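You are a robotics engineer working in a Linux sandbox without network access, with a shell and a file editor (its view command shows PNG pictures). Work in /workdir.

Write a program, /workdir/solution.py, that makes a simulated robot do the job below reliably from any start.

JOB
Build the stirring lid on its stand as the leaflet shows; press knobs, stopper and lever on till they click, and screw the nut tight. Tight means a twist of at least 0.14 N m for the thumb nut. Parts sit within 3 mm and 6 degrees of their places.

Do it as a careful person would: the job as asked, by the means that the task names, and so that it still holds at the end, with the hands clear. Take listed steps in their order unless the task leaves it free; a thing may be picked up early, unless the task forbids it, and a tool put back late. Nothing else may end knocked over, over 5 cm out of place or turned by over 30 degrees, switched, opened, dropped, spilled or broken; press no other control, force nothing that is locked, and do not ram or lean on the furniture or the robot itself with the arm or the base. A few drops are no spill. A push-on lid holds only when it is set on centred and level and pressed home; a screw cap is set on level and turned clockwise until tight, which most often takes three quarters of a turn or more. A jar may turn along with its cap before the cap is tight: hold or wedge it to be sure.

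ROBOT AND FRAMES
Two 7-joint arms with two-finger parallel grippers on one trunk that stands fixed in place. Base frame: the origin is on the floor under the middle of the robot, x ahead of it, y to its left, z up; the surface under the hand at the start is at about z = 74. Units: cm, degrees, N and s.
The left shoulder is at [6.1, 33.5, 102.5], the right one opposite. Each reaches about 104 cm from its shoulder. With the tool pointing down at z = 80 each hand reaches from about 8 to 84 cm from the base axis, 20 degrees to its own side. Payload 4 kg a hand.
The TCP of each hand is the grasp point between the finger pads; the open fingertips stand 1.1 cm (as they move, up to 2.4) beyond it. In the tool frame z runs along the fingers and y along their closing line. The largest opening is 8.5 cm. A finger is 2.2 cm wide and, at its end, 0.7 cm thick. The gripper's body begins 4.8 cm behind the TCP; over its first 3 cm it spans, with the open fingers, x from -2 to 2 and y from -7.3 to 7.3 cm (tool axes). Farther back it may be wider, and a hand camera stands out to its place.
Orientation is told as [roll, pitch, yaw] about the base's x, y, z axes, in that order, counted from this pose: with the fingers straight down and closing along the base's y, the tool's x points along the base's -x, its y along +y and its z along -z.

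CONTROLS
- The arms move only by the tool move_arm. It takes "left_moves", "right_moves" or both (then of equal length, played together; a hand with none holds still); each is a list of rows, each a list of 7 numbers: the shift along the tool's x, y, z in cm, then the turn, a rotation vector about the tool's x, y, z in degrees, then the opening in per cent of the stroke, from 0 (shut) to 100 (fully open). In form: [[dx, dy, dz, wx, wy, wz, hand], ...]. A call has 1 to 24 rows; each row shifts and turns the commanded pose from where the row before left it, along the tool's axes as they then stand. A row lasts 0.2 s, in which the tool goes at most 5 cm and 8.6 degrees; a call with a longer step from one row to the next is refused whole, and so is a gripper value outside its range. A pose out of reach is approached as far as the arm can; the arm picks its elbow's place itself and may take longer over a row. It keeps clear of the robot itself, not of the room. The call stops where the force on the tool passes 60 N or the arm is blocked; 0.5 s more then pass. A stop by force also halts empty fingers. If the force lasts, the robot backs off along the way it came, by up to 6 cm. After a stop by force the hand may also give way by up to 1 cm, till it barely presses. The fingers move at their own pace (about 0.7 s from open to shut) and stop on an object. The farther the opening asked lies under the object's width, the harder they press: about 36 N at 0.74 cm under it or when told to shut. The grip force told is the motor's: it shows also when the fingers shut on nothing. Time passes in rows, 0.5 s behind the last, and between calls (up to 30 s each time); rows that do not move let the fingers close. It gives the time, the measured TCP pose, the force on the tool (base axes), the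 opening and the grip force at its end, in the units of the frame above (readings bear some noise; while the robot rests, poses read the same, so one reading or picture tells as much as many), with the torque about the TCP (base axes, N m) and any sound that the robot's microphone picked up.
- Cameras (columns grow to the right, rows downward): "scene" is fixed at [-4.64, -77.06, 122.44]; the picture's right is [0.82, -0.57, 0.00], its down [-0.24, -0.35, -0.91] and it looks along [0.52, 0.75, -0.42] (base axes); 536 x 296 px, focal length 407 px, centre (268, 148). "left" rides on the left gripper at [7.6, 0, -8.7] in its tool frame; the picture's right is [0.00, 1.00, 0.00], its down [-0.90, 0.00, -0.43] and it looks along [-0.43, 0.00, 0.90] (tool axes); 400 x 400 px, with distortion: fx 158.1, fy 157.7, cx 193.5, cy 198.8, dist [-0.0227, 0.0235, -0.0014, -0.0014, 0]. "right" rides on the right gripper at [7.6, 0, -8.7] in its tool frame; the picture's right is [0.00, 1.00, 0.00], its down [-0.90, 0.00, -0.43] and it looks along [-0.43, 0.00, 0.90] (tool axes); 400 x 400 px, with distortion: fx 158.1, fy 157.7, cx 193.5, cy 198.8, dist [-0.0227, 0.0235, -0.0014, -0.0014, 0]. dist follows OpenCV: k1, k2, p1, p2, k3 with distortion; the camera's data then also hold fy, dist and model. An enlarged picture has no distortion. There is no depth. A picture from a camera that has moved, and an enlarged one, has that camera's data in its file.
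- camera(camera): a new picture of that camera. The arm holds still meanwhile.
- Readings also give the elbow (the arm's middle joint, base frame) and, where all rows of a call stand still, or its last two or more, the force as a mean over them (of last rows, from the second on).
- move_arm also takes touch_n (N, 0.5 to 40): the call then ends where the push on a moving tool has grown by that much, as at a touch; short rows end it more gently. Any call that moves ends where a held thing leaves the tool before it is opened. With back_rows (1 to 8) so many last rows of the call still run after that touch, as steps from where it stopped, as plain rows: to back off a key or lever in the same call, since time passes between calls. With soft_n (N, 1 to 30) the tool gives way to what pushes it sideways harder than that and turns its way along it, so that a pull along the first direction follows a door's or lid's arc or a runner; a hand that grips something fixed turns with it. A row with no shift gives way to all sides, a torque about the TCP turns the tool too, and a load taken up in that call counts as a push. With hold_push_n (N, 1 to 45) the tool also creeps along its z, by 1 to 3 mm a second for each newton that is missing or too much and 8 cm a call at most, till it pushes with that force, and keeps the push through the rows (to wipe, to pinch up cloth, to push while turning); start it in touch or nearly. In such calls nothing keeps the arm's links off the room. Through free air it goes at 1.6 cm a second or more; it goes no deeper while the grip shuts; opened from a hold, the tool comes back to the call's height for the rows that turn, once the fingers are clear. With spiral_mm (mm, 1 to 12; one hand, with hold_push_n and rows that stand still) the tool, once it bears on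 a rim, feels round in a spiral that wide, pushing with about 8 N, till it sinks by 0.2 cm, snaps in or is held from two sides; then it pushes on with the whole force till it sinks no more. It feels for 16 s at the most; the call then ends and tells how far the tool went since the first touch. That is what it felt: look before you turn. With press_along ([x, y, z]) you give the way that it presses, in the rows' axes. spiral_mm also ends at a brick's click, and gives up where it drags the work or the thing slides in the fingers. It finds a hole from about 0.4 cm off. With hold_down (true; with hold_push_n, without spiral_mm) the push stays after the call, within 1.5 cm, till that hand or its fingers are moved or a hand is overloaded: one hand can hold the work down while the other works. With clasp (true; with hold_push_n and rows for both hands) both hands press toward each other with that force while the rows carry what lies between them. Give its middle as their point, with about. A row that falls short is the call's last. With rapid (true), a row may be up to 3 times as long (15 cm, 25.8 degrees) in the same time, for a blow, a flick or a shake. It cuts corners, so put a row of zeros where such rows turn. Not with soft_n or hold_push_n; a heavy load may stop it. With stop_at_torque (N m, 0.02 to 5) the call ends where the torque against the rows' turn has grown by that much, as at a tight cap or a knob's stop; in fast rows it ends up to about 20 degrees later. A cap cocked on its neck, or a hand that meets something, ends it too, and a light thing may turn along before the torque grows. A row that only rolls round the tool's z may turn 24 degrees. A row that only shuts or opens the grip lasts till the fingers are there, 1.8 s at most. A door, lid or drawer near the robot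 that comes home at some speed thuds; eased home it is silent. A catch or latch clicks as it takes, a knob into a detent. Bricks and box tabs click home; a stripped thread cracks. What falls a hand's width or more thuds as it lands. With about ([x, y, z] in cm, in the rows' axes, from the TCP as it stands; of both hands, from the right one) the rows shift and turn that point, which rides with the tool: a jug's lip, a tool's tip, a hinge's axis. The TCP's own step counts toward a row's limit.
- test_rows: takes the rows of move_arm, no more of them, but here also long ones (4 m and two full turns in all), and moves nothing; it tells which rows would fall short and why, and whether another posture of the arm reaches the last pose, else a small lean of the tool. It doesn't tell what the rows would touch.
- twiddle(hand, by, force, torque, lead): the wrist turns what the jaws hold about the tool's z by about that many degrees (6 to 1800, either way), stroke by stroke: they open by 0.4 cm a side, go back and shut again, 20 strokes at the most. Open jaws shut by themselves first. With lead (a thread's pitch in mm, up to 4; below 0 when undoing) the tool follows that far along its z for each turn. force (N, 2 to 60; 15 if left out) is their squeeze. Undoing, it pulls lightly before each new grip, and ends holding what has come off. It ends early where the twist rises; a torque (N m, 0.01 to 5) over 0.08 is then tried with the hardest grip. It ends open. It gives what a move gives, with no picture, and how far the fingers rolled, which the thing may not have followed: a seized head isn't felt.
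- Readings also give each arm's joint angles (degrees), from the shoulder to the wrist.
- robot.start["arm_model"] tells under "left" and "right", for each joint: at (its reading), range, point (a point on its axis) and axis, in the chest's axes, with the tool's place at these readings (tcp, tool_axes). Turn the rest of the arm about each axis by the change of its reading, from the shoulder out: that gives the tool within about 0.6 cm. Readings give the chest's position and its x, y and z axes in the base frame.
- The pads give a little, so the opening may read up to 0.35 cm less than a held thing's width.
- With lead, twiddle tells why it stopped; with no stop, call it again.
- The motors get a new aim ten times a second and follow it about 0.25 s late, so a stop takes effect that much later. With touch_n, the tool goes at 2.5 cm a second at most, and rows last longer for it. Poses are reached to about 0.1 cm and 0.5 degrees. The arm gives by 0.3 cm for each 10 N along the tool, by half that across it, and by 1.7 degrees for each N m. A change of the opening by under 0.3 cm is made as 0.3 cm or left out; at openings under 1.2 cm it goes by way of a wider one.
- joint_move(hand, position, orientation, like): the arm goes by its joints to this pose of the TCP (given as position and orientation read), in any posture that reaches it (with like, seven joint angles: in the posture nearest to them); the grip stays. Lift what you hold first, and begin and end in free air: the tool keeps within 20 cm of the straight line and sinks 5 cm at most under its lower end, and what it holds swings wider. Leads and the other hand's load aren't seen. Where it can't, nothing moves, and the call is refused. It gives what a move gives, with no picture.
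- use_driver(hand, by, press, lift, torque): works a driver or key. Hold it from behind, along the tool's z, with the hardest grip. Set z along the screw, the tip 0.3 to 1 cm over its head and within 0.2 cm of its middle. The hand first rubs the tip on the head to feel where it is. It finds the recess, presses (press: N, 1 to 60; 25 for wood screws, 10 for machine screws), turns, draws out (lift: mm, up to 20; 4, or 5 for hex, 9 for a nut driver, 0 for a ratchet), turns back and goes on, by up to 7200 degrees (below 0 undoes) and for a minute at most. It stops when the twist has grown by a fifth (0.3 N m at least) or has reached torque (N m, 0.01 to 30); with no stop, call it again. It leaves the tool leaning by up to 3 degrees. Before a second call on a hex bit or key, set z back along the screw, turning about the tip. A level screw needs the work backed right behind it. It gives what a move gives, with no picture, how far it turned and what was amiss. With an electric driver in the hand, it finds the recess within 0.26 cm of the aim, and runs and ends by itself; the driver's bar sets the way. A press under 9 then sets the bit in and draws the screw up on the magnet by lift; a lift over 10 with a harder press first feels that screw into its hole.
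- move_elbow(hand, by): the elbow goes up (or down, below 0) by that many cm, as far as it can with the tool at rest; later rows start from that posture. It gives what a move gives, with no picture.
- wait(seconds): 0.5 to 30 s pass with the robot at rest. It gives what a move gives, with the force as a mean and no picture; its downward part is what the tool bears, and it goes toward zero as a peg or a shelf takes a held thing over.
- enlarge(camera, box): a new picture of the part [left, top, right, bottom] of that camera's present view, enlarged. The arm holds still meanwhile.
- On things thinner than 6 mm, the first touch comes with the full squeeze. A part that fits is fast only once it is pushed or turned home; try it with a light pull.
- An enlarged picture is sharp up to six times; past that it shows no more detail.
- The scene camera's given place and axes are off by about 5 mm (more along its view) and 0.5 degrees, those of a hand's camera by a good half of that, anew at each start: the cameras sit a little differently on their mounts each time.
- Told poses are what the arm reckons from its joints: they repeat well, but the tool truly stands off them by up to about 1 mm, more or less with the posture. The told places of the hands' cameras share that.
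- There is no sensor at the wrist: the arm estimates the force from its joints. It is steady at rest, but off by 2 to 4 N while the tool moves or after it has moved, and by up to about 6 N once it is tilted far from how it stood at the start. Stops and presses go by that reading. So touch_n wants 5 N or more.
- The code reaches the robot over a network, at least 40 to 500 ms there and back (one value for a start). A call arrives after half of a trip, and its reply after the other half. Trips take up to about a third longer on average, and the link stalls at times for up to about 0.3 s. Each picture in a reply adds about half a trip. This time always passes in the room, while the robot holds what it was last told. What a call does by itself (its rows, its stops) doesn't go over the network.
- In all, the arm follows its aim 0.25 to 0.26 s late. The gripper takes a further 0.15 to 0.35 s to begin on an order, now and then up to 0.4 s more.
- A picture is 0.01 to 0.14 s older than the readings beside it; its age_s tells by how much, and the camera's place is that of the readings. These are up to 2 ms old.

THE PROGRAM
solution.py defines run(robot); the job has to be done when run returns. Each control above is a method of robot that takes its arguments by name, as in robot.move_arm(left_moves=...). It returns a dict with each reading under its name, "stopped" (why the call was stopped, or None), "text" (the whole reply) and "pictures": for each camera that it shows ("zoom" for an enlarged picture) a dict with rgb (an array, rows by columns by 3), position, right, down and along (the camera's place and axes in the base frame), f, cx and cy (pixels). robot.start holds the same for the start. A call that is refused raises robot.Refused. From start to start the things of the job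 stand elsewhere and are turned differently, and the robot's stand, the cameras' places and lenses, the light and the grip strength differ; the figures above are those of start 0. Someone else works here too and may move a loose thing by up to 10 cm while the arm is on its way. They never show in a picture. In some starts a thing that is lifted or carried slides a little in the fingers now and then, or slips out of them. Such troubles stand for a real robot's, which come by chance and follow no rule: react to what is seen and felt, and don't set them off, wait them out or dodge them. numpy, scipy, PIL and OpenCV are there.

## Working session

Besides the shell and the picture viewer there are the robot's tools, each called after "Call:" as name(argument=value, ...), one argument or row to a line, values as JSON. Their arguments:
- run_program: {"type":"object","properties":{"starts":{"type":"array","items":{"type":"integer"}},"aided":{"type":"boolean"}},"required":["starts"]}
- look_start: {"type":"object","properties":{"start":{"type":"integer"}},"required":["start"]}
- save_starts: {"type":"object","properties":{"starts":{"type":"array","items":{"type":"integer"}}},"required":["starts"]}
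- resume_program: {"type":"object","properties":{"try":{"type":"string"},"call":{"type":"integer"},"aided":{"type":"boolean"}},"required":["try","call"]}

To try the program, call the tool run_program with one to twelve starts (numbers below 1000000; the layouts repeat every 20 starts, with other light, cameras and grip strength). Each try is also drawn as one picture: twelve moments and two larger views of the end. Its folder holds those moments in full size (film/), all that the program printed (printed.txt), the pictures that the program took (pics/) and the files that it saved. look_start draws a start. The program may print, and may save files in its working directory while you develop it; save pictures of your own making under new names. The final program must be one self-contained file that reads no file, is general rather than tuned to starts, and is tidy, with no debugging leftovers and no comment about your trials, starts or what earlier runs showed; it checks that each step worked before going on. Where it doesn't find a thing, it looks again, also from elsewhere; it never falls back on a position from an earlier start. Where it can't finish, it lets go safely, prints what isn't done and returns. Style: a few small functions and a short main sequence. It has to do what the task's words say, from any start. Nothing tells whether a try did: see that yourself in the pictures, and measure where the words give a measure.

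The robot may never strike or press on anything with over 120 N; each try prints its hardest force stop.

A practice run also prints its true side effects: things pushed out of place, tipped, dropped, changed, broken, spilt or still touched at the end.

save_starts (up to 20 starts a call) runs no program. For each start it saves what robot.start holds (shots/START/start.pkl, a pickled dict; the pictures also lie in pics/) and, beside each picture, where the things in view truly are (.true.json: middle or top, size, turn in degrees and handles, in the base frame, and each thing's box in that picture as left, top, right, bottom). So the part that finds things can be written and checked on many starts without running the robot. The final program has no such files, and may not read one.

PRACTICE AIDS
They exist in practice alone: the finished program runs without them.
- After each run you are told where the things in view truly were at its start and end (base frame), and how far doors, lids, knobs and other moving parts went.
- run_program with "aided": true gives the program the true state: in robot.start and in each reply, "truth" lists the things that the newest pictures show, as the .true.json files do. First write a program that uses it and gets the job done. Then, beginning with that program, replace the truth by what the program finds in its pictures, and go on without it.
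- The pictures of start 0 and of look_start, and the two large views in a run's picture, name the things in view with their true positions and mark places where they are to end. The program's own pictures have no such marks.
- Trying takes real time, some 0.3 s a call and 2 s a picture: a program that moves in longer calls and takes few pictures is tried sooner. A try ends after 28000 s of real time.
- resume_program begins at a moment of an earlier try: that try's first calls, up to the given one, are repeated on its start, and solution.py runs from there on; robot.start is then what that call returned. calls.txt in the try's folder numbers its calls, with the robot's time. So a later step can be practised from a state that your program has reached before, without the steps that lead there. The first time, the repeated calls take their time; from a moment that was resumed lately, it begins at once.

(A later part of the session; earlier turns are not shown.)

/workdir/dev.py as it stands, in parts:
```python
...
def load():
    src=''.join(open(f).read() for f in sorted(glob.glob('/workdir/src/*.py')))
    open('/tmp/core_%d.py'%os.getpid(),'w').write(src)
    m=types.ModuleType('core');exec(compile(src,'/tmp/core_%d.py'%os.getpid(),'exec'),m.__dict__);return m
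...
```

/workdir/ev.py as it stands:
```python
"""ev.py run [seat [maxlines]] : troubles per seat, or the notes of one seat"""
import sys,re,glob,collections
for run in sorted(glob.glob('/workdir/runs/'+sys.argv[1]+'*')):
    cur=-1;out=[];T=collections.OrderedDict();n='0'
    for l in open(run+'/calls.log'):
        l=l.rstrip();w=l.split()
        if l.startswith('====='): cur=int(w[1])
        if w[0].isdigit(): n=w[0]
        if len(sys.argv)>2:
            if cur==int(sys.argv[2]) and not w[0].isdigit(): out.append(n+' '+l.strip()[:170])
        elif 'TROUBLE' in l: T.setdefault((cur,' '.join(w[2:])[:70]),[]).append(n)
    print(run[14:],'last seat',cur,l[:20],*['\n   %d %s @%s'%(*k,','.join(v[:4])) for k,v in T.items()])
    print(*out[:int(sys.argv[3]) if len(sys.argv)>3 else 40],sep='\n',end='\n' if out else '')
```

View /workdir/runs/053_start58/film.png

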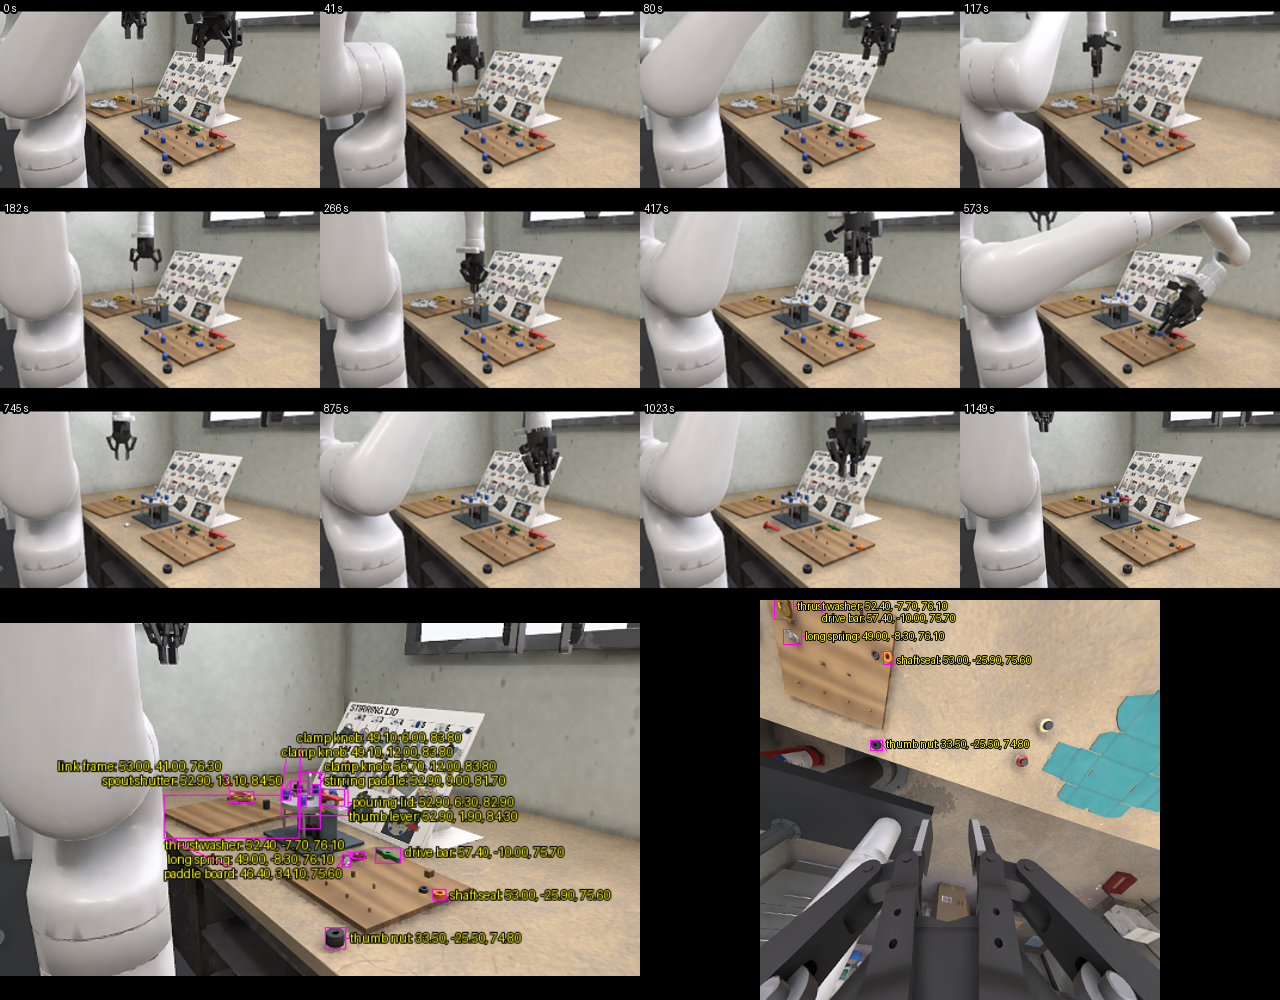

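```bash
cd /workdir; for r in 052_start58 052_start47 051_start55 051_start56 051_start57; do echo $r; python ev.py $r 2>&1 >/dev/null; grep -A3 "RESEAT" runs/$r/calls.log | grep -v "^--" | cut -c1-150 | head -0; for s in 9 12 15; do python ev.py $r $s 400 2>&1 | grep -A1 RESEAT | cut -c1-150; done; done
```

```text
052_start58
506 RESEAT check short spring
517 refit short spring 0.92 [52.92 -0.15 83.96] t0.4 y-109.5 moved [-0.07  0.01  0.08] ERR [ 0.02  0.05 -0.04] true t0 y170
643 RESEAT check shutter
650 refit shutter 0.65 [53.04 13.21 84.81] t4.2 y-92.4 moved [0.04 0.02 0.15] ERR [-0.06  0.11  0.21] true t4 y89
861 RESEAT check link frame
868 refit link frame 0.86 [52.83  8.78 85.42] t1.1 y-89.8 moved [ 0.04 -0.02  0.06] ERR [0.03 0.08 0.02] true t1 y-90
052_start47
602 RESEAT check short spring
613 refit short spring 0.95 [48.01 -5.11 83.96] t0.5 y-72.4 moved [0.09 0.03 0.11] ERR [ 0.11 -0.01 -0.04] true t0 y148
754 RESEAT check shutter
760 refit shutter 0.69 [47.88  8.14 84.77] t3.0 y-89.5 moved [ 0.09 -0.02  0.15] ERR [0.08 0.04 0.27] true t0 y90
979 RESEAT check link frame
987 refit link frame 0.85 [47.99  3.64 85.38] t0.2 y-89.5 moved [ 0.09 -0.1   0.05] ERR [ 0.09  0.04 -0.02] true t0 y-90
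051_start55
736 RESEAT check short spring
744 refit short spring 0.92 [47.83 -5.19 83.94] t1.8 y-73.7 moved [-0.01  0.05  0.08] ERR [-0.07  0.01 -0.06] true t0 y-105
916 RESEAT check shutter
924 refit shutter 0.32 [48.05  8.07 84.71] t3.0 y-90.2 moved [ 0.01 -0.04  0.08] ERR [-0.05  0.67  0.01] true t5 y-90
1153 RESEAT check link frame
1161 refit link frame 0.83 [47.9   3.77 85.42] t0.2 y-90.5 moved [-0.03  0.09  0.09] ERR [-0.1  -0.03  0.02] true t0 y-90
051_start56
795 RESEAT check short spring
802 refit short spring 0.92 [43.02 -0.24 83.89] t1.2 y-72.7 moved [ 0.04 -0.06  0.05] ERR [-0.08 -0.04 -0.11] true t0 y-116
957 RESEAT check shutter
964 refit shutter 0.33 [42.9  12.96 84.53] t5.6 y-89.3 moved [ 0.01 -0.13 -0.08] ERR [ 0.    0.76 -0.17] true t5 y-88
1147 RESEAT check link frame
1154 refit link frame 0.83 [42.91  8.76 85.34] t0.5 y-91.2 moved [ 0.04 -0.09  0.03] ERR [ 0.01 -0.04 -0.06] true t0 y-91
051_start57
633 RESEAT check short spring
640 refit short spring 0.96 [42.92 -0.14 83.83] t0.9 y-75.8 moved [-0.01 -0.02  0.01] ERR [ 0.12 -0.04 -0.17] true t0 y-90
778 RESEAT check shutter
785 refit shutter 0.35 [43.   13.16 84.73] t3.8 y-89.1 moved [-0.04  0.02  0.13] ERR [0.1  0.76 0.03] true t5 y-89
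1086 RESEAT check link frame
1094 refit link frame 0.85 [43.05  8.84 85.4 ] t0.7 y-89.5 moved [0.06 0.02 0.1 ] ERR [ 0.15  0.04 -0.  ] true t1 y-89
```

```bash
cd /workdir; cat truths.py | head -30; cat ev.py; sed -n 1,60p dev.py
```

```text
import json,glob,sys
for s in range(20):
    th={}
    L=[]
    for c in ['scene','left','right']:
        for t in json.load(open(f'shots/{s}/pics/000_{c}.true.json'))['things']:
            k=(t['name'],tuple(t['centre']))
            if k not in th: th[k]=t
    print('START',s,len(th))
    for k in sorted(th):
        t=th[k]; print('  ',t['name'],t['centre'],t['size'],t['yaw'],t['tilt'],t['foot_top_z'],{a:b for a,b in t.items() if a not in('name','centre','size','yaw','tilt','foot_top_z','box')} or '')
"""ev.py run [seat [maxlines]] : troubles per seat, or the notes of one seat"""
import sys,re,glob,collections
for run in sorted(glob.glob('/workdir/runs/'+sys.argv[1]+'*')):
    cur=-1;out=[];T=collections.OrderedDict();n='0'
    for l in open(run+'/calls.log'):
        l=l.rstrip();w=l.split()
        if l.startswith('====='): cur=int(w[1])
        if w[0].isdigit(): n=w[0]
        if len(sys.argv)>2:
            if cur==int(sys.argv[2]) and not w[0].isdigit(): out.append(n+' '+l.strip()[:170])
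        elif 'TROUBLE' in l: T.setdefault((cur,' '.join(w[2:])[:70]),[]).append(n)
    print(run[14:],'last seat',cur,l[:20],*['\n   %d %s @%s'%(*k,','.join(v[:4])) for k,v in T.items()])
    print(*out[:int(sys.argv[3]) if len(sys.argv)>3 else 40],sep='\n',end='\n' if out else '')
"""development helpers (not part of the solution)"""
import glob,json,pickle,time,os,sys,types
import numpy as np,cv2
def load():
    src=''.join(open(f).read() for f in sorted(glob.glob('/workdir/src/*.py')))
    open('/tmp/core_%d.py'%os.getpid(),'w').write(src)
    m=types.ModuleType('core');exec(compile(src,'/tmp/core_%d.py'%os.getpid(),'exec'),m.__dict__);return m
class Tap:
    """logs every call; keeps what is needed to rebuild the views"""
    def __init__(s,robot,n0=0):
        s._r=robot;s.start=robot.start;s.Refused=robot.Refused;s.n=n0;s.tag='';s.log=open('calls.log','w');s.more=open('more.log','w');s.meta=[];s.last=dict(robot.start)
    def __getattr__(s,name):
        def f(**kw):
            t=time.time();s.n+=1
            short={k:(v if not k.endswith('moves') else (len(v),np.round(np.sum(v,0)[:6],2).tolist(),round(v[-1][6],1))) for k,v in kw.items()}
            short=' '.join(f'{k[0] if k.endswith("moves") else k}={v}' for k,v in short.items() if k not in('position','orientation','like')).replace(', ',',')
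            try: r=getattr(s._r,name)(**kw)
            except s.Refused as e:
                print(s.n,s.tag,name,short,'REFUSED',e,file=s.log,flush=True);raise
            s.last.update(r)
            side=kw.get('hand') or kw.get('camera') or ('left' if 'left_moves' in kw else 'right')
            if name in('enlarge','camera'):
                s.meta.append(dict(n=s.n,tag=s.tag,side=side,read={k:v for k,v in s.last.items() if k.startswith(side+'_')},truth=r.get('truth')))
                print(s.n,s.tag,name,short,'%.1fs'%(time.time()-t),file=s.log,flush=True)
            else:
                extra=[l for l in r['text'].split('\n') if not l.startswith(('left_','right_','time','chest','stopped')) and 'joints allow' not in l]
                print(s.n,s.tag,name,short,'->',*[str(r.get(side+'_'+k)).replace(', ',',') for k in('position','orientation','force','gripper_width')],r['stopped'] or '',*extra,file=s.log,flush=True)
                print(s.n,r.get('time'),'%.1fs'%(time.time()-t),*[r.get(side+'_'+k) for k in('moment','grasp_force','joint angles')],file=s.more,flush=True)
            return r
        return f
    def save(s):
        pickle.dump(s.meta,open('meta.pkl','wb'))
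class FakeArm:
    def __init__(s,side): s.side=side;s.mount=np.eye(4);s.skew=np.eye(4);s.balance=np.ones(3)
def views(C,run,arms=None,lo=0,hi=1e9):
    """rebuilds the views of a run: list of views with .tag and .n"""
    arms=arms or {k:FakeArm(k) for k in('left','right')};out=[]
    M=pickle.load(open(run+'/meta.pkl','rb'))
    F=sorted(glob.glob(run+'/pics/*_zoom.json'),key=lambda f:int(os.path.basename(f).split('_')[0]))[-len(M):]
    for m,f in zip(M,F):
        f=[f]
        if m['side']=='scene' or not lo<=m['n']<=hi: continue
        p=json.load(open(f[0]));p['rgb']=cv2.imread(f[0][:-4]+'png')[...,::-1].copy()
        a=arms[m['side']];r=m['read'];T=np.eye(4)
        T[:3,:3]=C.Rotation.from_euler('xyz',r[a.side+'_orientation'],degrees=True).as_matrix()
        a.told=C.placed(T@C.DOWN,r[a.side+'_position']);a.width=r[a.side+'_gripper_width']
        v=C.View(p,a);v.tag=m['tag'];v.n=m['n'];v.truth=m.get('truth');out.append(v)
    return out,arms
def truth(s):
    th={}
    for c in ['scene','left','right']:
        for t in json.load(open(f'/workdir/shots/{s%20}/pics/000_{c}.true.json'))['things']: th[t['name'],tuple(t['centre'])]=t
    return list(th.values())
def sheet(ims,cols,name='a',scale=1.0):
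    ims=list(ims)
    while len(ims)%cols: ims.append(np.zeros_like(ims[0]))
    im=np.vstack([np.hstack(ims[i:i+cols]) for i in range(0,len(ims),cols)])
    if scale!=1: im=cv2.resize(im,None,fx=scale,fy=scale,interpolation=cv2.INTER_AREA)
    cv2.imwrite(f'/workdir/v/{name}.png',im[...,::-1] if im.ndim==3 else im)
def overlay(C,view,items,zoom=2,crop=None,allEdges=False,gamma=1.0):
```

```bash
cd /workdir; cat > tilts.py <<'EOF'
import pickle,glob,sys
for run in sorted(glob.glob('runs/0[2-5]*')):
    try: M=pickle.load(open(run+'/meta.pkl','rb'))
    except Exception: continue
    last={}
    for m in M[-25:]:
        for t in m.get('truth') or []: last[t['name']]=t
    if 'thumb nut' in last and abs(last['thumb nut']['centre'][2]-88.5)<.3:
        print(run[5:],*['%s t%s z%.2f'%(k.split()[-1][:4],last[k]['tilt'],last[k]['centre'][2]) for k in('stirring paddle','pouring lid','spout shutter','link frame','thumb lever','thrust washer','drive bar','long spring','shaft seal') if k in last],sep=' | ')
EOF
python tilts.py | tail -40
```

```text
020_start1 | padd t1 z81.80 | lid t0 z82.90 | shut t0 z84.50 | fram t0 z85.40 | leve t0 z84.30 | wash t0 z86.40 | bar t0 z87.10 | spri t0 z85.30 | seal t0 z84.00
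020_start2 | padd t0 z81.70 | lid t0 z82.90 | shut t0 z84.50 | fram t0 z85.40 | leve t0 z84.30 | wash t0 z86.40 | bar t0 z87.10 | spri t0 z85.30 | seal t0 z84.00
020_start4 | padd t0 z81.80 | lid t0 z82.90 | shut t0 z84.50 | fram t0 z85.40 | leve t0 z84.30 | wash t0 z86.40 | bar t0 z87.10 | spri t0 z85.30 | seal t180 z84.00
020_start5 | padd t0 z81.80 | lid t0 z82.90 | shut t0 z84.50 | fram t0 z85.40 | leve t0 z84.30 | wash t0 z85.60 | bar t0 z86.30 | spri t0 z84.50 | seal t0 z74.40
020_start8 | padd t1 z81.80 | lid t0 z82.90 | shut t0 z84.50 | fram t0 z85.40 | leve t0 z84.30 | wash t0 z86.40 | bar t0 z87.10 | spri t0 z85.30 | seal t0 z84.00
020_start9 | padd t0 z81.70 | lid t0 z82.90 | shut t0 z84.50 | fram t0 z85.40 | leve t0 z84.30 | wash t0 z86.40 | bar t0 z87.10 | spri t0 z85.30 | seal t180 z84.00
021_start10 | padd t1 z81.80 | lid t0 z82.90 | shut t0 z84.50 | fram t0 z85.40 | leve t0 z84.30 | wash t0 z86.40 | bar t0 z87.10 | spri t0 z85.30 | seal t0 z84.00
021_start12 | padd t0 z81.70 | lid t0 z82.90 | shut t0 z84.50 | fram t0 z85.40 | leve t0 z84.30 | wash t0 z86.40 | bar t0 z87.10 | spri t0 z85.30 | seal t0 z84.00
021_start13 | padd t0 z81.70 | lid t0 z82.90 | shut t0 z84.50 | fram t0 z85.40 | leve t0 z84.30 | wash t0 z86.40 | bar t0 z87.10 | spri t0 z85.30 | seal t0 z84.00
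021_start15 | padd t0 z81.80 | lid t0 z82.90 | shut t0 z84.50 | fram t0 z85.40 | leve t0 z84.30 | wash t0 z86.40 | bar t0 z87.10 | spri t0 z85.30 | seal t0 z84.00
021_start17 | padd t0 z81.70 | lid t0 z82.90 | shut t0 z84.50 | fram t0 z85.40 | leve t0 z84.30 | wash t0 z86.40 | bar t0 z87.10 | spri t0 z85.30 | seal t0 z84.00
021_start19 | padd t0 z81.70 | lid t0 z82.90 | shut t0 z84.50 | fram t0 z85.40 | leve t0 z84.30 | wash t0 z86.40 | bar t0 z87.10 | spri t0 z85.30 | seal t0 z84.00
021_start7 | padd t0 z81.80 | lid t0 z82.90 | shut t0 z84.50 | fram t0 z85.40 | leve t0 z84.30 | wash t0 z86.40 | bar t0 z87.10 | spri t0 z85.30 | seal t0 z84.00
022_start14 | padd t1 z81.80 | lid t0 z82.90 | shut t0 z84.50 | fram t0 z85.40 | leve t0 z84.30 | wash t0 z86.40 | bar t0 z87.10 | spri t0 z85.30 | seal t0 z84.00
022_start16 | padd t0 z81.70 | lid t0 z82.90 | shut t4 z84.60 | fram t1 z85.50 | leve t0 z84.30 | wash t0 z86.40 | bar t0 z87.10 | spri t0 z85.30 | seal t0 z84.00
022_start18 | padd t0 z81.80 | lid t0 z82.90 | shut t0 z84.50 | fram t0 z85.40 | leve t0 z84.30 | wash t0 z86.40 | bar t0 z87.10 | spri t0 z85.30 | seal t0 z84.00
022_start3 | padd t0 z81.80 | lid t0 z82.90 | shut t0 z84.50 | fram t0 z85.40 | leve t0 z84.30 | wash t0 z86.40 | bar t0 z87.10 | spri t0 z85.30 | seal t0 z84.00
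022_start5 | padd t0 z81.80 | lid t0 z82.90 | shut t0 z84.50 | fram t0 z85.40 | leve t0 z84.30 | wash t0 z86.40 | bar t0 z87.10 | spri t0 z85.30 | seal t0 z84.00
022_start6 | padd t0 z81.80 | lid t0 z82.90 | shut t0 z84.50 | fram t0 z85.40 | leve t0 z84.30 | wash t0 z86.40 | bar t0 z87.10 | spri t0 z85.30 | seal t0 z84.00
023_start3 | padd t1 z81.80 | lid t0 z82.90 | shut t0 z84.50 | fram t0 z85.40 | leve t0 z84.30 | wash t0 z86.40 | bar t0 z87.10 | spri t0 z85.30 | seal t0 z84.00
024_start20 | padd t1 z81.80 | lid t0 z82.90 | shut t0 z84.50 | fram t0 z85.40 | leve t0 z84.30 | wash t0 z74.20 | bar t0 z84.10 | spri t90 z83.50 | seal t180 z83.20
024_start21 | padd t0 z81.80 | lid t0 z82.90 | shut t0 z84.50 | fram t0 z85.40 | leve t0 z84.30 | wash t0 z86.40 | bar t0 z87.10 | spri t0 z85.30 | seal t0 z84.00
025_start24 | padd t0 z81.70 | lid t0 z82.90 | shut t0 z84.50 | fram t0 z85.40 | leve t0 z84.30 | wash t0 z85.60 | bar t0 z86.30 | spri t0 z84.50 | seal t0 z74.40
025_start26 | padd t1 z81.80 | lid t0 z82.90 | shut t4 z84.60 | fram t1 z85.40 | leve t0 z84.30 | wash t180 z75.40 | bar t0 z86.70 | spri t0 z85.30 | seal t0 z84.00
025_start27 | padd t1 z81.80 | lid t0 z82.90 | shut t0 z84.50 | fram t0 z85.40 | leve t0 z84.30 | wash t0 z86.40 | bar t0 z87.10 | spri t0 z85.30 | seal t0 z84.00
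026_start29 | padd t0 z81.70 | lid t0 z82.90 | shut t0 z84.50 | fram t0 z85.40 | leve t0 z84.30 | wash t0 z86.40 | bar t0 z87.10 | spri t0 z85.30 | seal t0 z84.00
026_start31 | padd t1 z81.80 | lid t0 z82.90 | shut t0 z84.50 | fram t0 z85.40 | leve t0 z84.30 | wash t0 z86.40 | bar t0 z87.10 | spri t0 z85.30 | seal t180 z84.00
026_start32 | padd t1 z81.80 | lid t0 z82.90 | shut t0 z84.50 | fram t0 z85.40 | leve t0 z84.30 | wash t0 z86.40 | bar t0 z87.10 | spri t0 z85.30 | seal t0 z84.00
031_start36 | padd t1 z81.80 | lid t0 z82.90 | shut t4 z84.60 | fram t1 z85.40 | leve t0 z84.30 | wash t0 z86.40 | bar t0 z87.10 | spri t0 z85.30 | seal t0 z84.00
031_start37 | padd t0 z81.80 | lid t0 z82.90 | shut t0 z84.50 | fram t0 z85.40 | leve t0 z84.30 | wash t0 z86.40 | bar t0 z87.10 | spri t0 z85.30 | seal t0 z84.00
043_start40 | padd t0 z81.80 | lid t0 z82.90 | shut t0 z84.50 | fram t0 z85.40 | leve t0 z84.30 | wash t0 z86.40 | bar t0 z87.10 | spri t0 z85.30 | seal t0 z84.00
043_start43 | padd t1 z81.80 | lid t0 z82.90 | shut t0 z84.50 | fram t0 z85.40 | leve t0 z84.30 | wash t0 z86.40 | bar t0 z87.10 | spri t0 z85.30 | seal t0 z84.00
047_start39 | padd t1 z81.80 | lid t0 z82.90 | shut t113 z75.00 | fram t10 z83.80 | leve t0 z84.30 | wash t42 z83.60 | bar t0 z86.70 | spri t0 z85.30 | seal t0 z84.00
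051_start55 | padd t0 z81.80 | lid t0 z82.90 | shut t0 z84.50 | fram t0 z85.40 | leve t0 z84.30 | wash t0 z86.40 | bar t0 z87.10 | spri t0 z85.30 | seal t0 z84.00
051_start56 | padd t0 z81.70 | lid t0 z82.90 | shut t0 z84.50 | fram t0 z85.40 | leve t0 z84.30 | wash t0 z86.40 | bar t0 z87.10 | spri t0 z85.30 | seal t0 z84.00
051_start57 | padd t1 z81.80 | lid t0 z82.90 | shut t4 z84.60 | fram t1 z85.40 | leve t0 z84.30 | wash t0 z86.40 | bar t0 z87.10 | spri t0 z85.30 | seal t0 z84.00
052_start47 | padd t0 z81.80 | lid t0 z82.90 | shut t0 z84.50 | fram t0 z85.40 | leve t0 z84.30 | wash t0 z86.40 | bar t0 z87.10 | spri t0 z85.30 | seal t0 z84.00
052_start58 | padd t1 z81.80 | lid t0 z82.90 | shut t4 z84.60 | fram t1 z85.40 | leve t0 z84.30 | wash t0 z86.40 | bar t0 z87.10 | spri t0 z85.30 | seal t0 z84.00
```

```bash
cd /workdir; cat src/e_parts.py; cat near.py; python ev.py 052_start58 7 | cut -c1-170
```

```text
# ------------------------------------------------------------------------------------------ parts

class Kind:
    """What is known of a sort of thing: its shape, its symmetry, how it may lie and where to hold it.

    A grip is (middle, closing axis, width, half sizes of the touched patch); the first is the best.
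    `rests` are the tilts in which it lies on a flat top, upright first; `leans` are others it may have.
    `stands` are the tilts in which the hand may set it down.
    `hole` says that only a blind hole in its underside tells its two ends apart.
    `contrast` is how well its colour stands out from the table's.
    """

    def __init__(self, name, shape, spins=1, flips=False, rests=(), leans=(), stands=(), grips=(), hole=False,
                 contrast=1.0):
        self.name, self.shape, self.grips, self.hole, self.contrast = name, shape, grips, hole, contrast
        self.round = spins > 4
        self.rests, self.leans = [np.eye(4), *rests], list(leans)
        self.stands = stands or self.rests
        self.flip = shift(z=shape.corners[:, 2].max() + shape.corners[:, 2].min()) @ turn(X, 180)
        self.symmetries = np.array([turn(Z, 360 * spin / spins) @ flip for spin in range(spins)
                                    for flip in [np.eye(4), self.flip][:1 + flips]])

    def nearest(self, pose, other):
        """Of all poses that look like one pose, that which is turned least from another."""
        alike = pose @ self.symmetries
        pose = alike[(alike[:, :3, :3] * other[:3, :3]).sum(axis=(1, 2)).argmax()]
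        return pose @ turn(Z, difference(pose, other)[5] * self.round)


def turned(name, pieces, width, band, flips=False, hole=False, **looks):
    """A round part, held by a band of its side or from end to end."""
    shape = Shape(pieces, 0.1, **looks)
    height, (low, high) = 2 * shape.middle[2], band
    return Kind(name, shape, 24, flips, hole=hole, rests=[turn(Y, tilt) for tilt in (90, 180)[:2 - flips]],
                leans=[turn(Y, tilt) for tilt in (45, 135)[:2 - flips]],
                stands=[turn(Y, tilt) for tilt in ((0, 15, 30, 90) if width > 0.85 * height else (0, 90))],
                grips=[((0, 0, (low + high) / 2), Y, width, (0, 0, (high - low) / 2)),
                       ((0, 0, height / 2), Z, height, (width / 4, width / 4, 0))])


def pin(colour, radius, bottom, top, at=(0, 0)):
    return lathe(colour, (radius, bottom), (radius, top - 0.12), (radius - 0.08, top), at=at, sides=16)


def radial_grips(heights, width, half, yaws=range(0, 180, 30)):
    return [((0, 0, height), turn(Z, yaw)[:3, 1], width, (0, 0, half)) for height in heights for yaw in yaws]


PAIR = (-1, 1)
SIDES = [turn(X, 90), turn(X, -90), turn(X, 180)]
KNOB_PINS = [(3.0, 3.8), (-3.0, 3.8), (-3.0, -3.8), (3.0, -3.8)]
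PADDLE_HOLDER = (7.7, -4.97)

STAND = Kind("stand", Shape([
    block("slate", (-7.24, 9.72), (-6.98, 6.98), (0, 1.0), 0.06), *hoop("white", 5.02, 5.75, 8.13, 8.15),
    *[block("yellow", (6.3, 7.28), (1.24 * side, 1.8 * side), (8.15, 8.9)) for side in PAIR],
    block("", (6.3, 7.28), (-1.8, 1.8), (1.0, 8.15)), rod("", 1.0, 1.0, 2.9, sides=12),
    *[block("", (2.3 * side, 3.3 * side), (-0.8, 0.8), (1.0, 4.2)) for side in PAIR],
    *[rod("", 0.3, 1.0, 7.6, (3.8 * x, 3.8 * y), 8) for x in PAIR for y in PAIR]], 0.4, creases=False))
SMALL_BOARD = Kind("board of small parts", Shape([
    block("wood", (-10.95, 10.95), (-10.95, 10.95), (0, 1.2), 0.05), rod("dark", 0.75, 1.2, 1.95, (3.46, -7.8), 16),
    *[rod("", 0.25, 1.2, 2.05, (-7.53, y), 12) for y in (-7.8, -2.6, 2.6, 7.8)],
    rod("", 0.36, 1.2, 2.4, (-2.03, 2.6), 12), rod("", 0.26, 1.2, 2.25, (-2.03, -2.6), 12),
    block("", (1.96, 4.96), (7.2, 8.4), (1.2, 1.9)), block("", (7.77, 9.15), (-5, -4), (1.2, 2.4))],
    0.5, creases=False))
LARGE_BOARD = Kind("board of large parts", Shape([
    block("wood", (-12.7, 12.7), (-11.45, 11.45), (0, 1.2), 0.05), rod("dark", 0.88, 1.2, 3.25, PADDLE_HOLDER, 16),
    *[block("", (5.0, 10.4), (y - 0.3, y + 0.3), (1.2, 2.0)) for y in (3.45, 8.25)]], 0.5, creases=False))
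LEAFLET = Kind("leaflet", Shape([block("white", (0, 0.3), (-21.3, 21.3), (z, z + 2)).moved(turn(Y, 29))
                                 for z in range(0, 34, 2)], 1.5, creases=False))

PADDLE = Kind("paddle", Shape([
    block("steel", (-3.58, 3.58), (-0.15, 0.15), (2.35, 5.2), 0.05), rod("steel", 0.6, 2.4, 5.7, sides=16),
    lathe("steel", (0.4, 12.6), (0.4, 13.3), (0.3, 13.5), sides=16), rod("", 0.39, 0, 12.7, sides=16)],
    0.15, sheen=0.3), spins=2, contrast=0.6,
    rests=[turn(X, 91.5) @ turn(Z, roll) for roll in (7, -7)] + [turn(Y, 111.4)],
    leans=[turn(X, 100) @ turn(Z, roll) for roll in (45, -45)],
    stands=[turn(X, 90) @ turn(Z, roll) for roll in (0, 20, -20)] + [turn(Y, 105) @ turn(Z, 20)],
    grips=radial_grips([11.6], 0.8, 1.5) + radial_grips([7.8, 0.9], 0.8, 0.8, range(0, 180, 10)))
LID = Kind("lid", Shape([
    rod("white", 5.9, 0.7, 1.3, sides=48), block("white", (5.7, 11.2), (-1.1, 1.1), (0.8, 1.8), 0.1),
    rod("white", 1.1, 1.2, 2.1), rod("white", 0.7, 1.2, 2.1, (0, 3.6), 24), rod("", 4.95, 0, 0.7),
    *[pin("white", 0.3, 1.2, 2.3, at) for at in KNOB_PINS], pin("white", 0.35, 1.2, 2.5, (4.6, 0)),
    pin("white", 0.25, 1.7, 2.8, (9.2, 0)), block("dark", (-5.2, -3.2), (-1, 1), (1.89, 1.9)),
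    block("", (-5.7, -2.5), (-1.5, 1.5), (1.2, 1.5)),
    *[block("", (-5.75, -2.45), (1.5 * side, 1.78 * side), (1.2, 2.3)) for side in PAIR],
    *[block("", (1.55 * side - 4.1, 1.75 * side - 4.1), (-1.4, 1.4), (1.2, 2.1)) for side in PAIR]], 0.2),
    grips=radial_grips([1.7], 2.2, 0.4) + [((9.8, 0, 1.3), Y, 2.2, (1.0, 0, 0.4))])
KNOB = turned("knob", [lathe("blue", (0.79, 0.53), (0.79, 1.73), (0.58, 1.95)), rod("blue", 0.755, 0, 0.7)],
              1.5, (0.2, 1.75), hole=True)
STOPPER = turned("stopper", [lathe("white", (0.655, 0.75), (0.655, 2.07), (0.53, 2.18)),
                             lathe("white", (0.29, 0), (0.38, 0.16), (0.38, 0.75))], 1.3, (0.8, 2.05))
SHUTTER = Kind("shutter", Shape([
    block("dark", (-1.5, 1.5), (-1.4, 1.4), (0, 0.3)), block("dark", (-0.83, 0.83), (-0.58, 0.58), (0.2, 1.6)),
    pin("dark", 0.24, 1.5, 2.5)], 0.12), spins=2, rests=[turn(X, 117), turn(Y, 113)], leans=[turn(X, 60), turn(Y, 60)],
    stands=[IDENTITY, turn(X, 35), turn(Y, 35), turn(X, 117), turn(Y, 113)],
    grips=[((0, 0, 1.0), Y, 1.2, (0.8, 0, 0.55)), ((0, 0, 1.0), X, 1.7, (0, 0.55, 0.55)),
           ((0, 0, 0.15), Y, 2.8, (1.2, 0, 0.15)), ((0, 0, 0.15), X, 3.0, (0, 1.2, 0.15))])
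SHORT_SPRING = turned("short spring", [rod("gold coil", 0.46, 0.02, 1.13)], 1.0, (0.05, 1.1), flips=True, creases=False)
LEVER = Kind("lever", Shape([
    rod("red", 0.8, 0, 2.2), pin("red", 0.245, 2.1, 3.0), block("red", (0.5, 2.37), (-0.69, 0.69), (1.21, 2.08), 0.06),
    block("red", (2.25, 5.78), (-0.88, 0.88), (1.84, 2.38), 0.06)], 0.15),
    rests=[turn(Y, 20.3), *SIDES[:2]], leans=SIDES[2:], stands=[turn(Y, 10), *SIDES[:2]],
    grips=[((0, 0, 1.2), Y, 1.6, (0, 0, 0.95)), ((2.5, 0, 1.8), X, 6.6, (0, 0.3, 0.5)),
           ((4.8, 0, 2.1), Y, 1.75, (0.9, 0, 0.27))])
SEAL = turned("seal", [rod("orange", 0.96, 0, 0.8)], 1.9, (0, 0.8), flips=True)
LONG_SPRING = turned("long spring", [rod("steel coil", 0.64, 0.08, 1.72), rod("", 0.1, 0, 1.8, sides=4)],
                     1.4, (0.1, 1.7), flips=True, creases=False)
LINK = Kind("link frame", Shape([
    *[rod("yellow", 0.66, 0, 0.7, (4.35 * end, 0), 24) for end in PAIR],
    *[beam("yellow", (3.95 * x, 0.41 * y), (2.2 * x, 1.9 * y), 0.38, 0, 0.68) for x in PAIR for y in PAIR],
    *[beam("yellow", (-2.2, 1.9 * y), (2.2, 1.9 * y), 0.38, 0, 0.68) for y in PAIR]], 0.25),
    spins=2, flips=True, leans=[turn(X, 40), SIDES[0]],
    grips=[((x, 0, 0.35), Y, 4.2, (0.8 if x else 1.5, 0, 0.35)) for x in (0, 1.4)]
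    + [((0.7, 1.9, 0.35), Y, 0.4, (1.0, 0, 0.35)), ((4.5, 0, 0.35), Y, 1.3, (0.3, 0, 0.35))])
WASHER = turned("washer", [rod("brass", 1.06, 0, 0.4)], 2.1, (0, 0.4), flips=True, sheen=0.55)
BAR = Kind("drive bar", Shape([
    rod("green", 0.9, 0, 1.0), block("green", (-2.96, 2.96), (-0.37, 0.37), (0.01, 0.99))], 0.15),
    spins=2, flips=True, leans=SIDES[:1], stands=[IDENTITY, turn(X, 40)],
    grips=[((0, 0, 0.5), Y, 1.8, (0, 0, 0.5)), ((0, 0, 0.5), X, 6.0, (0, 0.35, 0.45))])
NUT = turned("thumb nut", [lathe("dark", (1.19, 0), (1.22, 1.5), (0.85, 1.68))], 2.4, (0.1, 1.5), hole=True, sheen=0.55)

FIXTURES = [STAND, SMALL_BOARD, LARGE_BOARD, LEAFLET]
LOW_PARTS = [SHUTTER, SHORT_SPRING, WASHER, BAR]
PLAINEST_FIRST = [LID, LINK, PADDLE, LEVER, BAR, KNOB, SEAL, WASHER, SHUTTER, NUT, STOPPER, LONG_SPRING, SHORT_SPRING]

# The leaflet's steps in their order: a part, what it goes on, its pose there, how far it slides down to it,
# whether it clicks, and which part that lies loose it covers.
Seat = collections.namedtuple("Seat", "kind base pose lead click covers", defaults=[False, None])
SEATS = [
    Seat(PADDLE, STAND, shift(z=1.0), 1.9),
    Seat(LID, STAND, shift(z=7.48), 7.0),
    *[Seat(KNOB, LID, shift(*at, 1.3), 1.0, click=True) for at in KNOB_PINS],
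    Seat(STOPPER, LID, shift(0, 3.6, 1.35), 0.75, click=True),
    Seat(SHUTTER, LID, shift(-4.1, 0, 1.9), 0.4),
    Seat(SHORT_SPRING, LID, shift(9.2, 0, 1.8), 1.0),
    Seat(LEVER, LID, shift(4.6, 0, 1.3), 1.2, click=True, covers=SHORT_SPRING),
    Seat(SEAL, LID, shift(z=2.1), 4.9),
    Seat(LONG_SPRING, LID, shift(z=2.9), 4.1),
    Seat(LINK, LID, shift(0.25, 0, 3.5), 0.9, covers=SHUTTER),
    Seat(WASHER, LID, shift(z=4.7), 2.3),
    Seat(BAR, LID, shift(z=5.1), 1.9),
    Seat(NUT, LID, shift(z=6.1), 0.9)]
SEAT_OF = {seat.kind: seat for seat in SEATS}


class Thing:
    """A thing on the table and where it was last seen."""

    def __init__(self, kind, pose=None):
        self.kind, self.shape, self.pose = kind, kind.shape, pose
        self.fitted = False

    @property
    def middle(self):
        return apply(self.pose, self.shape.middle)


def hand_boxes(width):
    """Boxes round the gripper in the tool frame: the fingertips, the knuckles, and all that is behind them."""
    half, tip = width / 2, fingertip(width)
    tips = [((-1.1, half, tip - 3.75), (1.1, half + 0.68, tip)),
            ((-0.8, half, tip - 3.75), (0.8, half + 1.35, tip - 0.45))]
    knuckles = [((-1.95, half + 0.3, tip - 7.0), (1.95, half + 3.3, tip - 3.7))]
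    rest = [((-2.0, 0, -10.0), (2.0, 7.3, -4.5)), ((-5.2, 0, -13.0), (3.8, 3.8, -7.9)),
            ((3.8, 0, -11.7), (10.2, 2.0, -7.9)), ((-4.5, 0, -17.0), (8.3, 4.5, -13.0)),
            ((-4.7, 0, -37.0), (4.7, 4.7, -17.0))]
    return np.array(tips), np.array(knuckles), np.array(rest)


@functools.cache
def hand_points(width, sparsest=2.2):
    """Points over the surfaces of the fingertips, of the knuckles and of the rest of the hand."""
    def cover(boxes, spacing):
        found = []
        for low, high in boxes:
            axes = [np.linspace(a, b, int((b - a) / spacing) + 2) for a, b in zip(low, high)]
            grid = np.stack(np.meshgrid(*axes), axis=-1).reshape(-1, 3)
            found.append(grid[((grid == low) | (grid == high)).any(axis=1)])
        return np.vstack(found + [points * [1, -1, 1] for points in found])

    return [cover(boxes, spacing) for boxes, spacing in zip(hand_boxes(width), (0.45, 0.9, sparsest))]


class Relief:
    """How high things stand over each spot of the table, as they are and widened by three margins."""

    CORNER, CELL, SIZE = np.array([5.0, -90.0]), 0.1, (1900, 950)
    EXACT, TIGHT, EASY, LOOSE = range(4)

    def __init__(self, things, table):
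        self.table, exact = table, np.full(self.SIZE, table, np.float32)
        pieces = [apply(thing.pose, piece.corners) for thing in things for piece in thing.shape.pieces]
        for corners in sorted(pieces, key=lambda corners: corners[:, 2].max()):
            cells = (16 * (corners[:, :2] - self.CORNER) / self.CELL).astype(np.int32)
            cv2.fillConvexPoly(exact, cv2.convexHull(cells), float(corners[:, 2].max()), cv2.LINE_4, 4)
        self.maps = [exact, *[cv2.dilate(exact, margin) for margin in (disc(3), disc(9), np.ones((23, 23)))]]

    def height(self, points, margin):
        cells = np.rint((points[..., :2] - self.CORNER) / self.CELL).astype(int)
        rows, columns = np.clip(cells[..., 1], 0, self.SIZE[0] - 1), np.clip(cells[..., 0], 0, self.SIZE[1] - 1)
        return self.maps[margin][rows, columns]

    def gaps(self, tools, points, margin):
        """For each pose of the tool, how far the lowest of its points is above what lies under it."""
        spread = points @ tools[:, :3, :3].transpose(0, 2, 1) + tools[:, None, :3, 3]
        return (spread[..., 2] - self.height(spread, margin)).min(axis=1)
"""near.py run x y z lo hi [n] [radius]: crops round a point from a run's pictures"""
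import sys,glob,json,os,numpy as np,cv2,dev
run=glob.glob('/workdir/runs/'+sys.argv[1]+'*')[0];p=np.array(sys.argv[2:5],float);lo,hi=map(int,sys.argv[5:7]);n=int((sys.argv+[8])[7]);R=float((sys.argv+[8,8])[8]);ims=[]
for f in sorted(glob.glob(run+'/pics/*_zoom.json'),key=lambda f:int(os.path.basename(f).split('_')[0])):
    k=int(os.path.basename(f).split('_')[0])
    if not lo<=k<=hi: continue
    c=json.load(open(f));q=np.array([c['right'],c['down'],c['along']])@(p-c['position'])
    if q[2]<1: continue
    u=c['f']*q[:2]/q[2]+[c['cx'],c['cy']];im=cv2.imread(f[:-4]+'png')[...,::-1];h=im.shape[0]
    if u.min()<.1*h or u.max()>.9*h: continue
    z=160/(R*c['f']/q[2]);o=cv2.warpAffine(im.copy(),np.column_stack([z*np.eye(2),160-z*u]),(320,320),flags=cv2.INTER_CUBIC);cv2.putText(o,str(k),(3,15),0,.5,(255,0,255),1);ims.append(o)
print(len(ims));ims=[ims[i] for i in np.unique(np.linspace(0,len(ims)-1,n).astype(int))];dev.sheet(ims,4)
052_start58 last seat 15 cpu 132
431 ===== 7 shutter
443 recognise shutter 0.76 [ 53.4  -13.45  76.48] t0.0 y-6.1 ERR [-0.    0.05  0.08] true t0 y174
443 plan_move l 0.4 w1.2 pick(0.1 tilt 0 yaw 174 o2.4) place(0.2 tilt 0 yaw 90 o2.4) end tilt 0
450 refit shutter 0.77 [ 53.33 -13.35  76.48] t0.0 y-6.0 moved [-0.07  0.1  -0.  ] ERR [-0.07  0.15  0.08] true t0 y174
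452 lower -0.08
455 seen_in_hand shutter [ 53.34 -13.28  79.98] t0.5 y-6.0 moved [0. 0. 0.] ERR [-0.06  0.02  0.08] true t0 y174
459 fit lid 0.83 [53.03  6.43 82.91] t0.0 y-90.3 moved [-0.   -0.01 -0.  ] ERR [0.03 0.13 0.01] true t0 y-90
460 seen_in_hand shutter [52.99 13.18 87.52] t0.4 y-90.6 moved [0. 0. 0.] ERR [-0.01  0.18  0.02] true t1 y89
462 fit lid 0.83 [53.04  6.41 82.91] t0.0 y-90.3 moved [ 0.01 -0.01 -0.  ] ERR [0.04 0.11 0.01] true t0 y-90
463 seen_in_hand shutter [53.12 13.23 85.63] t0.4 y-90.6 moved [0. 0. 0.] ERR [0.02 0.13 0.03] true t0 y89
465 lower 0.14
466 lower 0.13
469 fit lid 0.83 [53.06  6.42 82.91] t0.0 y-90.3 moved [ 0.02  0.01 -0.  ] ERR [0.06 0.12 0.01] true t0 y-90
470 refit shutter 0.69 [53.11 13.14 84.66] t0.0 y-91.7 moved [ 0.02 -0.03  0.  ] ERR [0.01 0.14 0.06] true t4 y90
470 STATE 8 call 470 cpu 60
```

```bash
cd /workdir; python near.py 052_start58 53 13.1 84.5 458 660 12 3.2; sed -n '/^463 /,/^470 /p' runs/052_start58/calls.log | cut -c1-230
```

```text
13
463 check_hold enlarge camera=left box=[160,194,235,268] 0.8s
   seen_in_hand shutter [53.12 13.23 85.63] t0.4 y-90.6 moved [0. 0. 0.] ERR [0.02 0.13 0.03] true t0 y89
464 insert move_arm l=(2,[0.07,0.04,0.27,-0.02,-0.36,-0.33],0.0) touch_n=10.0 -> [53.09,13.19,87.04] [0.1,-0.4,89.9] [-0.3,-0.1,-0.6] 1.2 
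465 insert move_arm l=(6,[-0.01,0.02,0.71,0.08,0.34,0.27],0.0) touch_n=6.0 -> [53.11,13.18,86.47] [-0.3,0.0,89.9] [0.2,0.8,2.3] 1.2 
   lower 0.14
466 insert move_arm l=(2,[0.0,0.0,0.14,0.0,0.0,0.0],0.0) touch_n=6.0 -> [53.11,13.18,86.46] [-0.3,0.0,89.8] [-0.4,1.2,4.7] 1.2 
   lower 0.13
467 let_go move_arm l=(1,[0.0,0.0,0.0,0.0,0.0,0.0],28.2) -> [53.07,13.18,86.46] [-0.3,-0.1,89.9] [-0.3,0.3,0.2] 2.4 
468 let_go move_arm l=(5,[-0.01,-0.02,-4.0,0.0,0.0,0.0],28.2) -> [53.13,13.16,90.22] [-0.3,-0.1,89.9] [-0.5,-0.5,-2.3] 2.4 
469 sight_base enlarge camera=left box=[98,36,297,235] 0.5s
   fit lid 0.83 [53.06  6.42 82.91] t0.0 y-90.3 moved [ 0.02  0.01 -0.  ] ERR [0.06 0.12 0.01] true t0 y-90
470 glance enlarge camera=left box=[164,175,231,241] 0.6s
```

View /workdir/v/a.png

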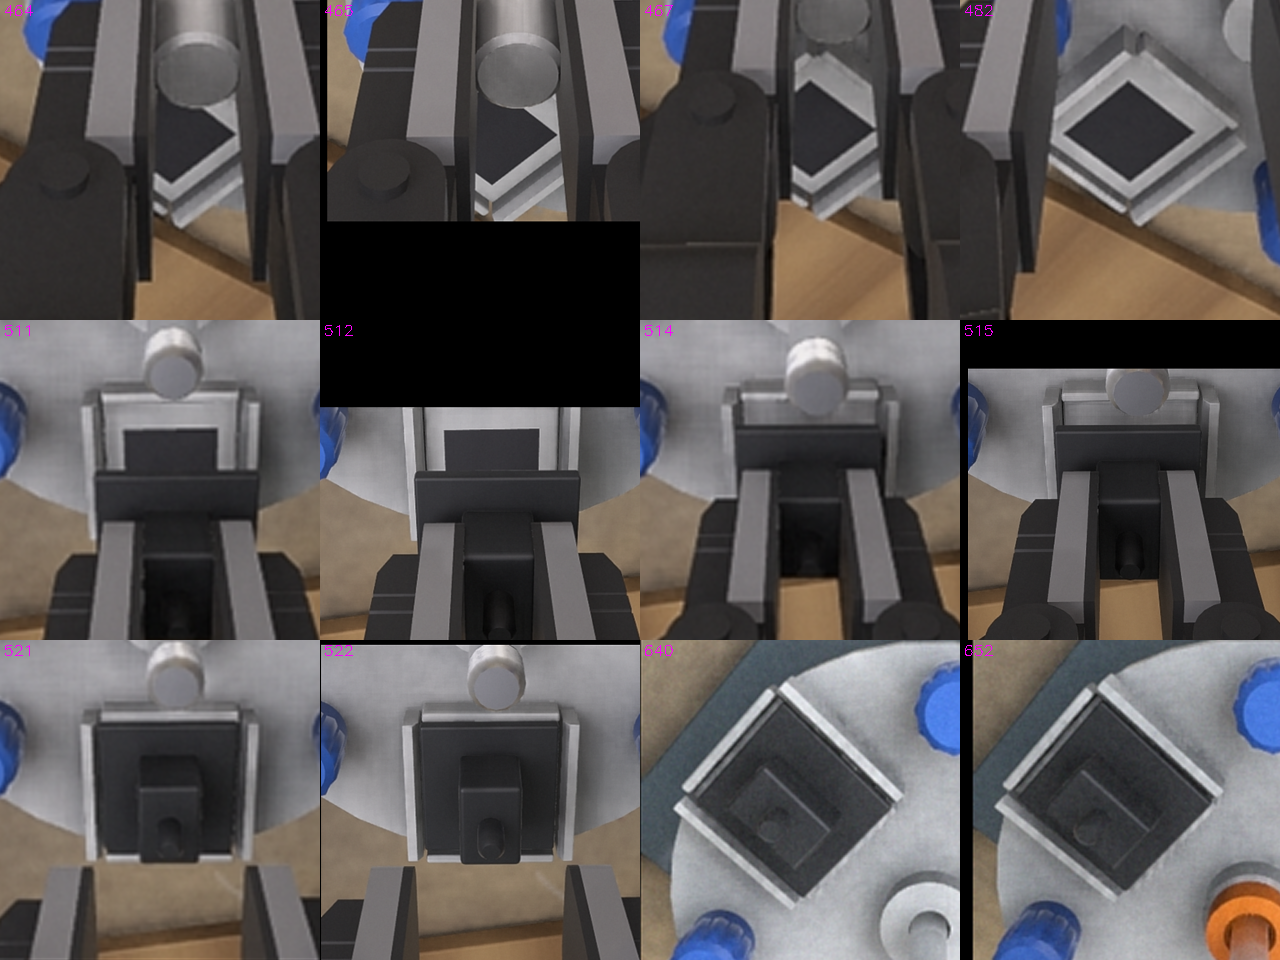

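```bash
cd /workdir; cat ed.py; grep -n "STATE [78] " runs/052_start58/calls.log runs/051_start57/calls.log runs/031_start36/calls.log runs/025_start26/calls.log runs/022_start16/calls.log; for r in 051_start57 031_start36 025_start26 022_start16 052_start47 051_start55 051_start56 043_start40 043_start43; do echo $r $(python ev.py $r 7 100| grep -E "lower|refit shutter" | tail -3 | cut -c1-120 | sed 's/\[.*true/true/'); done; grep -h -i "spiral" runs/0[345]*/calls.log | cut -c1-420 | tail -8
```

```text
import os;os.chdir('/workdir')
def sub(f,a,b):
    import glob
    f=glob.glob(f'src/{f}_*.py')[0] if len(f)==1 else f
    s=open(f).read();assert s.count(a)==1,(f,a,s.count(a));open(f,'w').write(s.replace(a,b))
runs/052_start58/calls.log:579:STATE 7 call 431 cpu 56
runs/052_start58/calls.log:633:STATE 8 call 470 cpu 60
runs/051_start57/calls.log:695:STATE 7 call 528 cpu 83
runs/051_start57/calls.log:742:STATE 8 call 560 cpu 85
runs/031_start36/calls.log:880:STATE 7 call 680 cpu 117
runs/031_start36/calls.log:932:STATE 8 call 717 cpu 120
runs/025_start26/calls.log:1026:STATE 7 call 809 cpu 135
runs/025_start26/calls.log:1136:STATE 8 call 897 cpu 148
runs/022_start16/calls.log:881:STATE 7 call 679 cpu 146
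runs/022_start16/calls.log:931:STATE 8 call 714 cpu 151
051_start57 555 lower 0.01 556 lower 0.02 560 refit shutter 0.69 true t0 y-91
031_start36 712 lower 0.11 713 lower 0.10 717 refit shutter 0.68 true t4 y-91
025_start26 892 lower 0.11 893 lower 0.11 897 refit shutter 0.53 true t4 y-91
022_start16 709 lower 0.11 710 lower 0.11 714 refit shutter 0.62 true t4 y-91
052_start47 557 lower 0.04 558 lower -0.07 562 refit shutter 0.70 true t0 y89
051_start55 664 lower 0.14 665 lower 0.13 669 refit shutter 0.60 true t4 y-91
051_start56 669 lower -0.02 670 lower -0.01 674 refit shutter 0.56 true t0 y-90
043_start40 549 lower -0.01 550 lower -0.03 554 refit shutter 0.67 true t0 y-90
043_start43 674 lower 0.01 675 lower 0.03 679 refit shutter 0.69 true t0 y89
797  move_arm r=(3,[0.0,0.0,0.0,0.0,0.0,0.0],0.0) hold_push_n=8.0 press_along=[0.0032575208798482588,0.0013344929735394878,0.9999938038239142] spiral_mm=4.0 -> [47.86,3.94,87.07] [-0.3,0.0,15.6] [1.4,-0.7,2.0] 1.35 stopped in row 3 (right hand): it sank and bears again, or is held from two sides; the commanded pose is now the measured one the right tool went since the first touch: [0.14, -0.26, -4.08]
805  move_arm r=(3,[0.0,0.0,0.0,0.0,0.0,0.0],0.0) hold_push_n=8.0 press_along=[-0.00024410144066743287,-0.0003887143012005472,0.999999894657834] spiral_mm=4.0 -> [47.93,4.31,90.26] [-0.4,-0.4,15.1] [1.6,-0.7,1.7] 1.35 stopped in row 3 (right hand): it sank and bears again, or is held from two sides; the commanded pose is now the measured one the right tool went since the first touch: [-0.08, 0.46, -0.9]
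808  move_arm r=(3,[0.0,0.0,0.0,0.0,0.0,0.0],0.0) hold_push_n=8.0 press_along=[0.006748064097619119,0.001312390073660676,0.9999763703524344] spiral_mm=4.0 -> [47.76,3.98,87.07] [-0.3,-0.7,15.1] [0.8,0.1,1.1] 1.35 stopped in row 3 (right hand): it sank and bears again, or is held from two sides; the commanded pose is now the measured one the right tool went since the first touch: [-0.24, -0.39, -3.18]
2338 insert move_arm r=(3,[0.0,0.0,0.0,0.0,0.0,0.0],0.0) hold_push_n=8.0 press_along=[0.002881346115035827,0.003218026896823254,0.9999906710302137] spiral_mm=4.0 -> [48.01,-0.79,87.0] [-0.5,-0.2,13.8] [-1.3,1.0,1.8] 1.4 stopped in row 3 (right hand): it sank and bears again, or is held from two sides; the commanded pose is now the measured one the right tool went since the first touch: [-0.18, 0.28, -3.2]
4089 insert move_arm l=(3,[0.0,0.0,0.0,0.0,0.0,0.0],0.0) hold_push_n=8.0 press_along=[0.0018052886881306694,0.0011197222260399416,0.9999977435748988] spiral_mm=4.0 -> [47.53,4.06,88.86] [-0.3,0.0,90.2] [-1.1,-2.2,0.9] 1.8 stopped in row 3 (left hand): it sank and bears again, or is held from two sides; the commanded pose is now the measured one the left tool went since the first touch: [-0.59, 0.01, -1.4]
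990 insert move_arm l=(3,[0.0,0.0,0.0,0.0,0.0,0.0],0.0) hold_push_n=8.0 press_along=[0.00034659698169569523,0.00608260298008803,0.9999814407335365] spiral_mm=4.0 -> [43.05,13.5,86.85] [-0.6,-0.4,89.1] [0.7,-0.1,5.7] 1.2  the left tool went since the first touch: [0.12, 0.09, -0.07]
116 insert move_arm l=(3,[0.0,0.0,0.0,0.0,0.0,0.0],0.0) hold_push_n=8.0 press_along=[-0.0002303491798101888,-0.001953585546946531,0.9999980652195114] spiral_mm=4.0 -> [53.06,9.16,88.08] [-0.1,0.0,29.3] [-1.6,-0.4,7.0] 0.81  the left tool went since the first touch: [0.02, 0.07, -0.12]
127 insert move_arm l=(3,[0.0,0.0,0.0,0.0,0.0,0.0],0.0) hold_push_n=8.0 press_along=[-0.0019817544735166452,-0.00021435534248683263,0.9999980133485236] spiral_mm=4.0 -> [52.93,8.97,87.98] [0.0,-0.2,29.7] [-3.0,1.2,7.7] 0.81  the left tool went since the first touch: [0.07, 0.01, -0.12]
```

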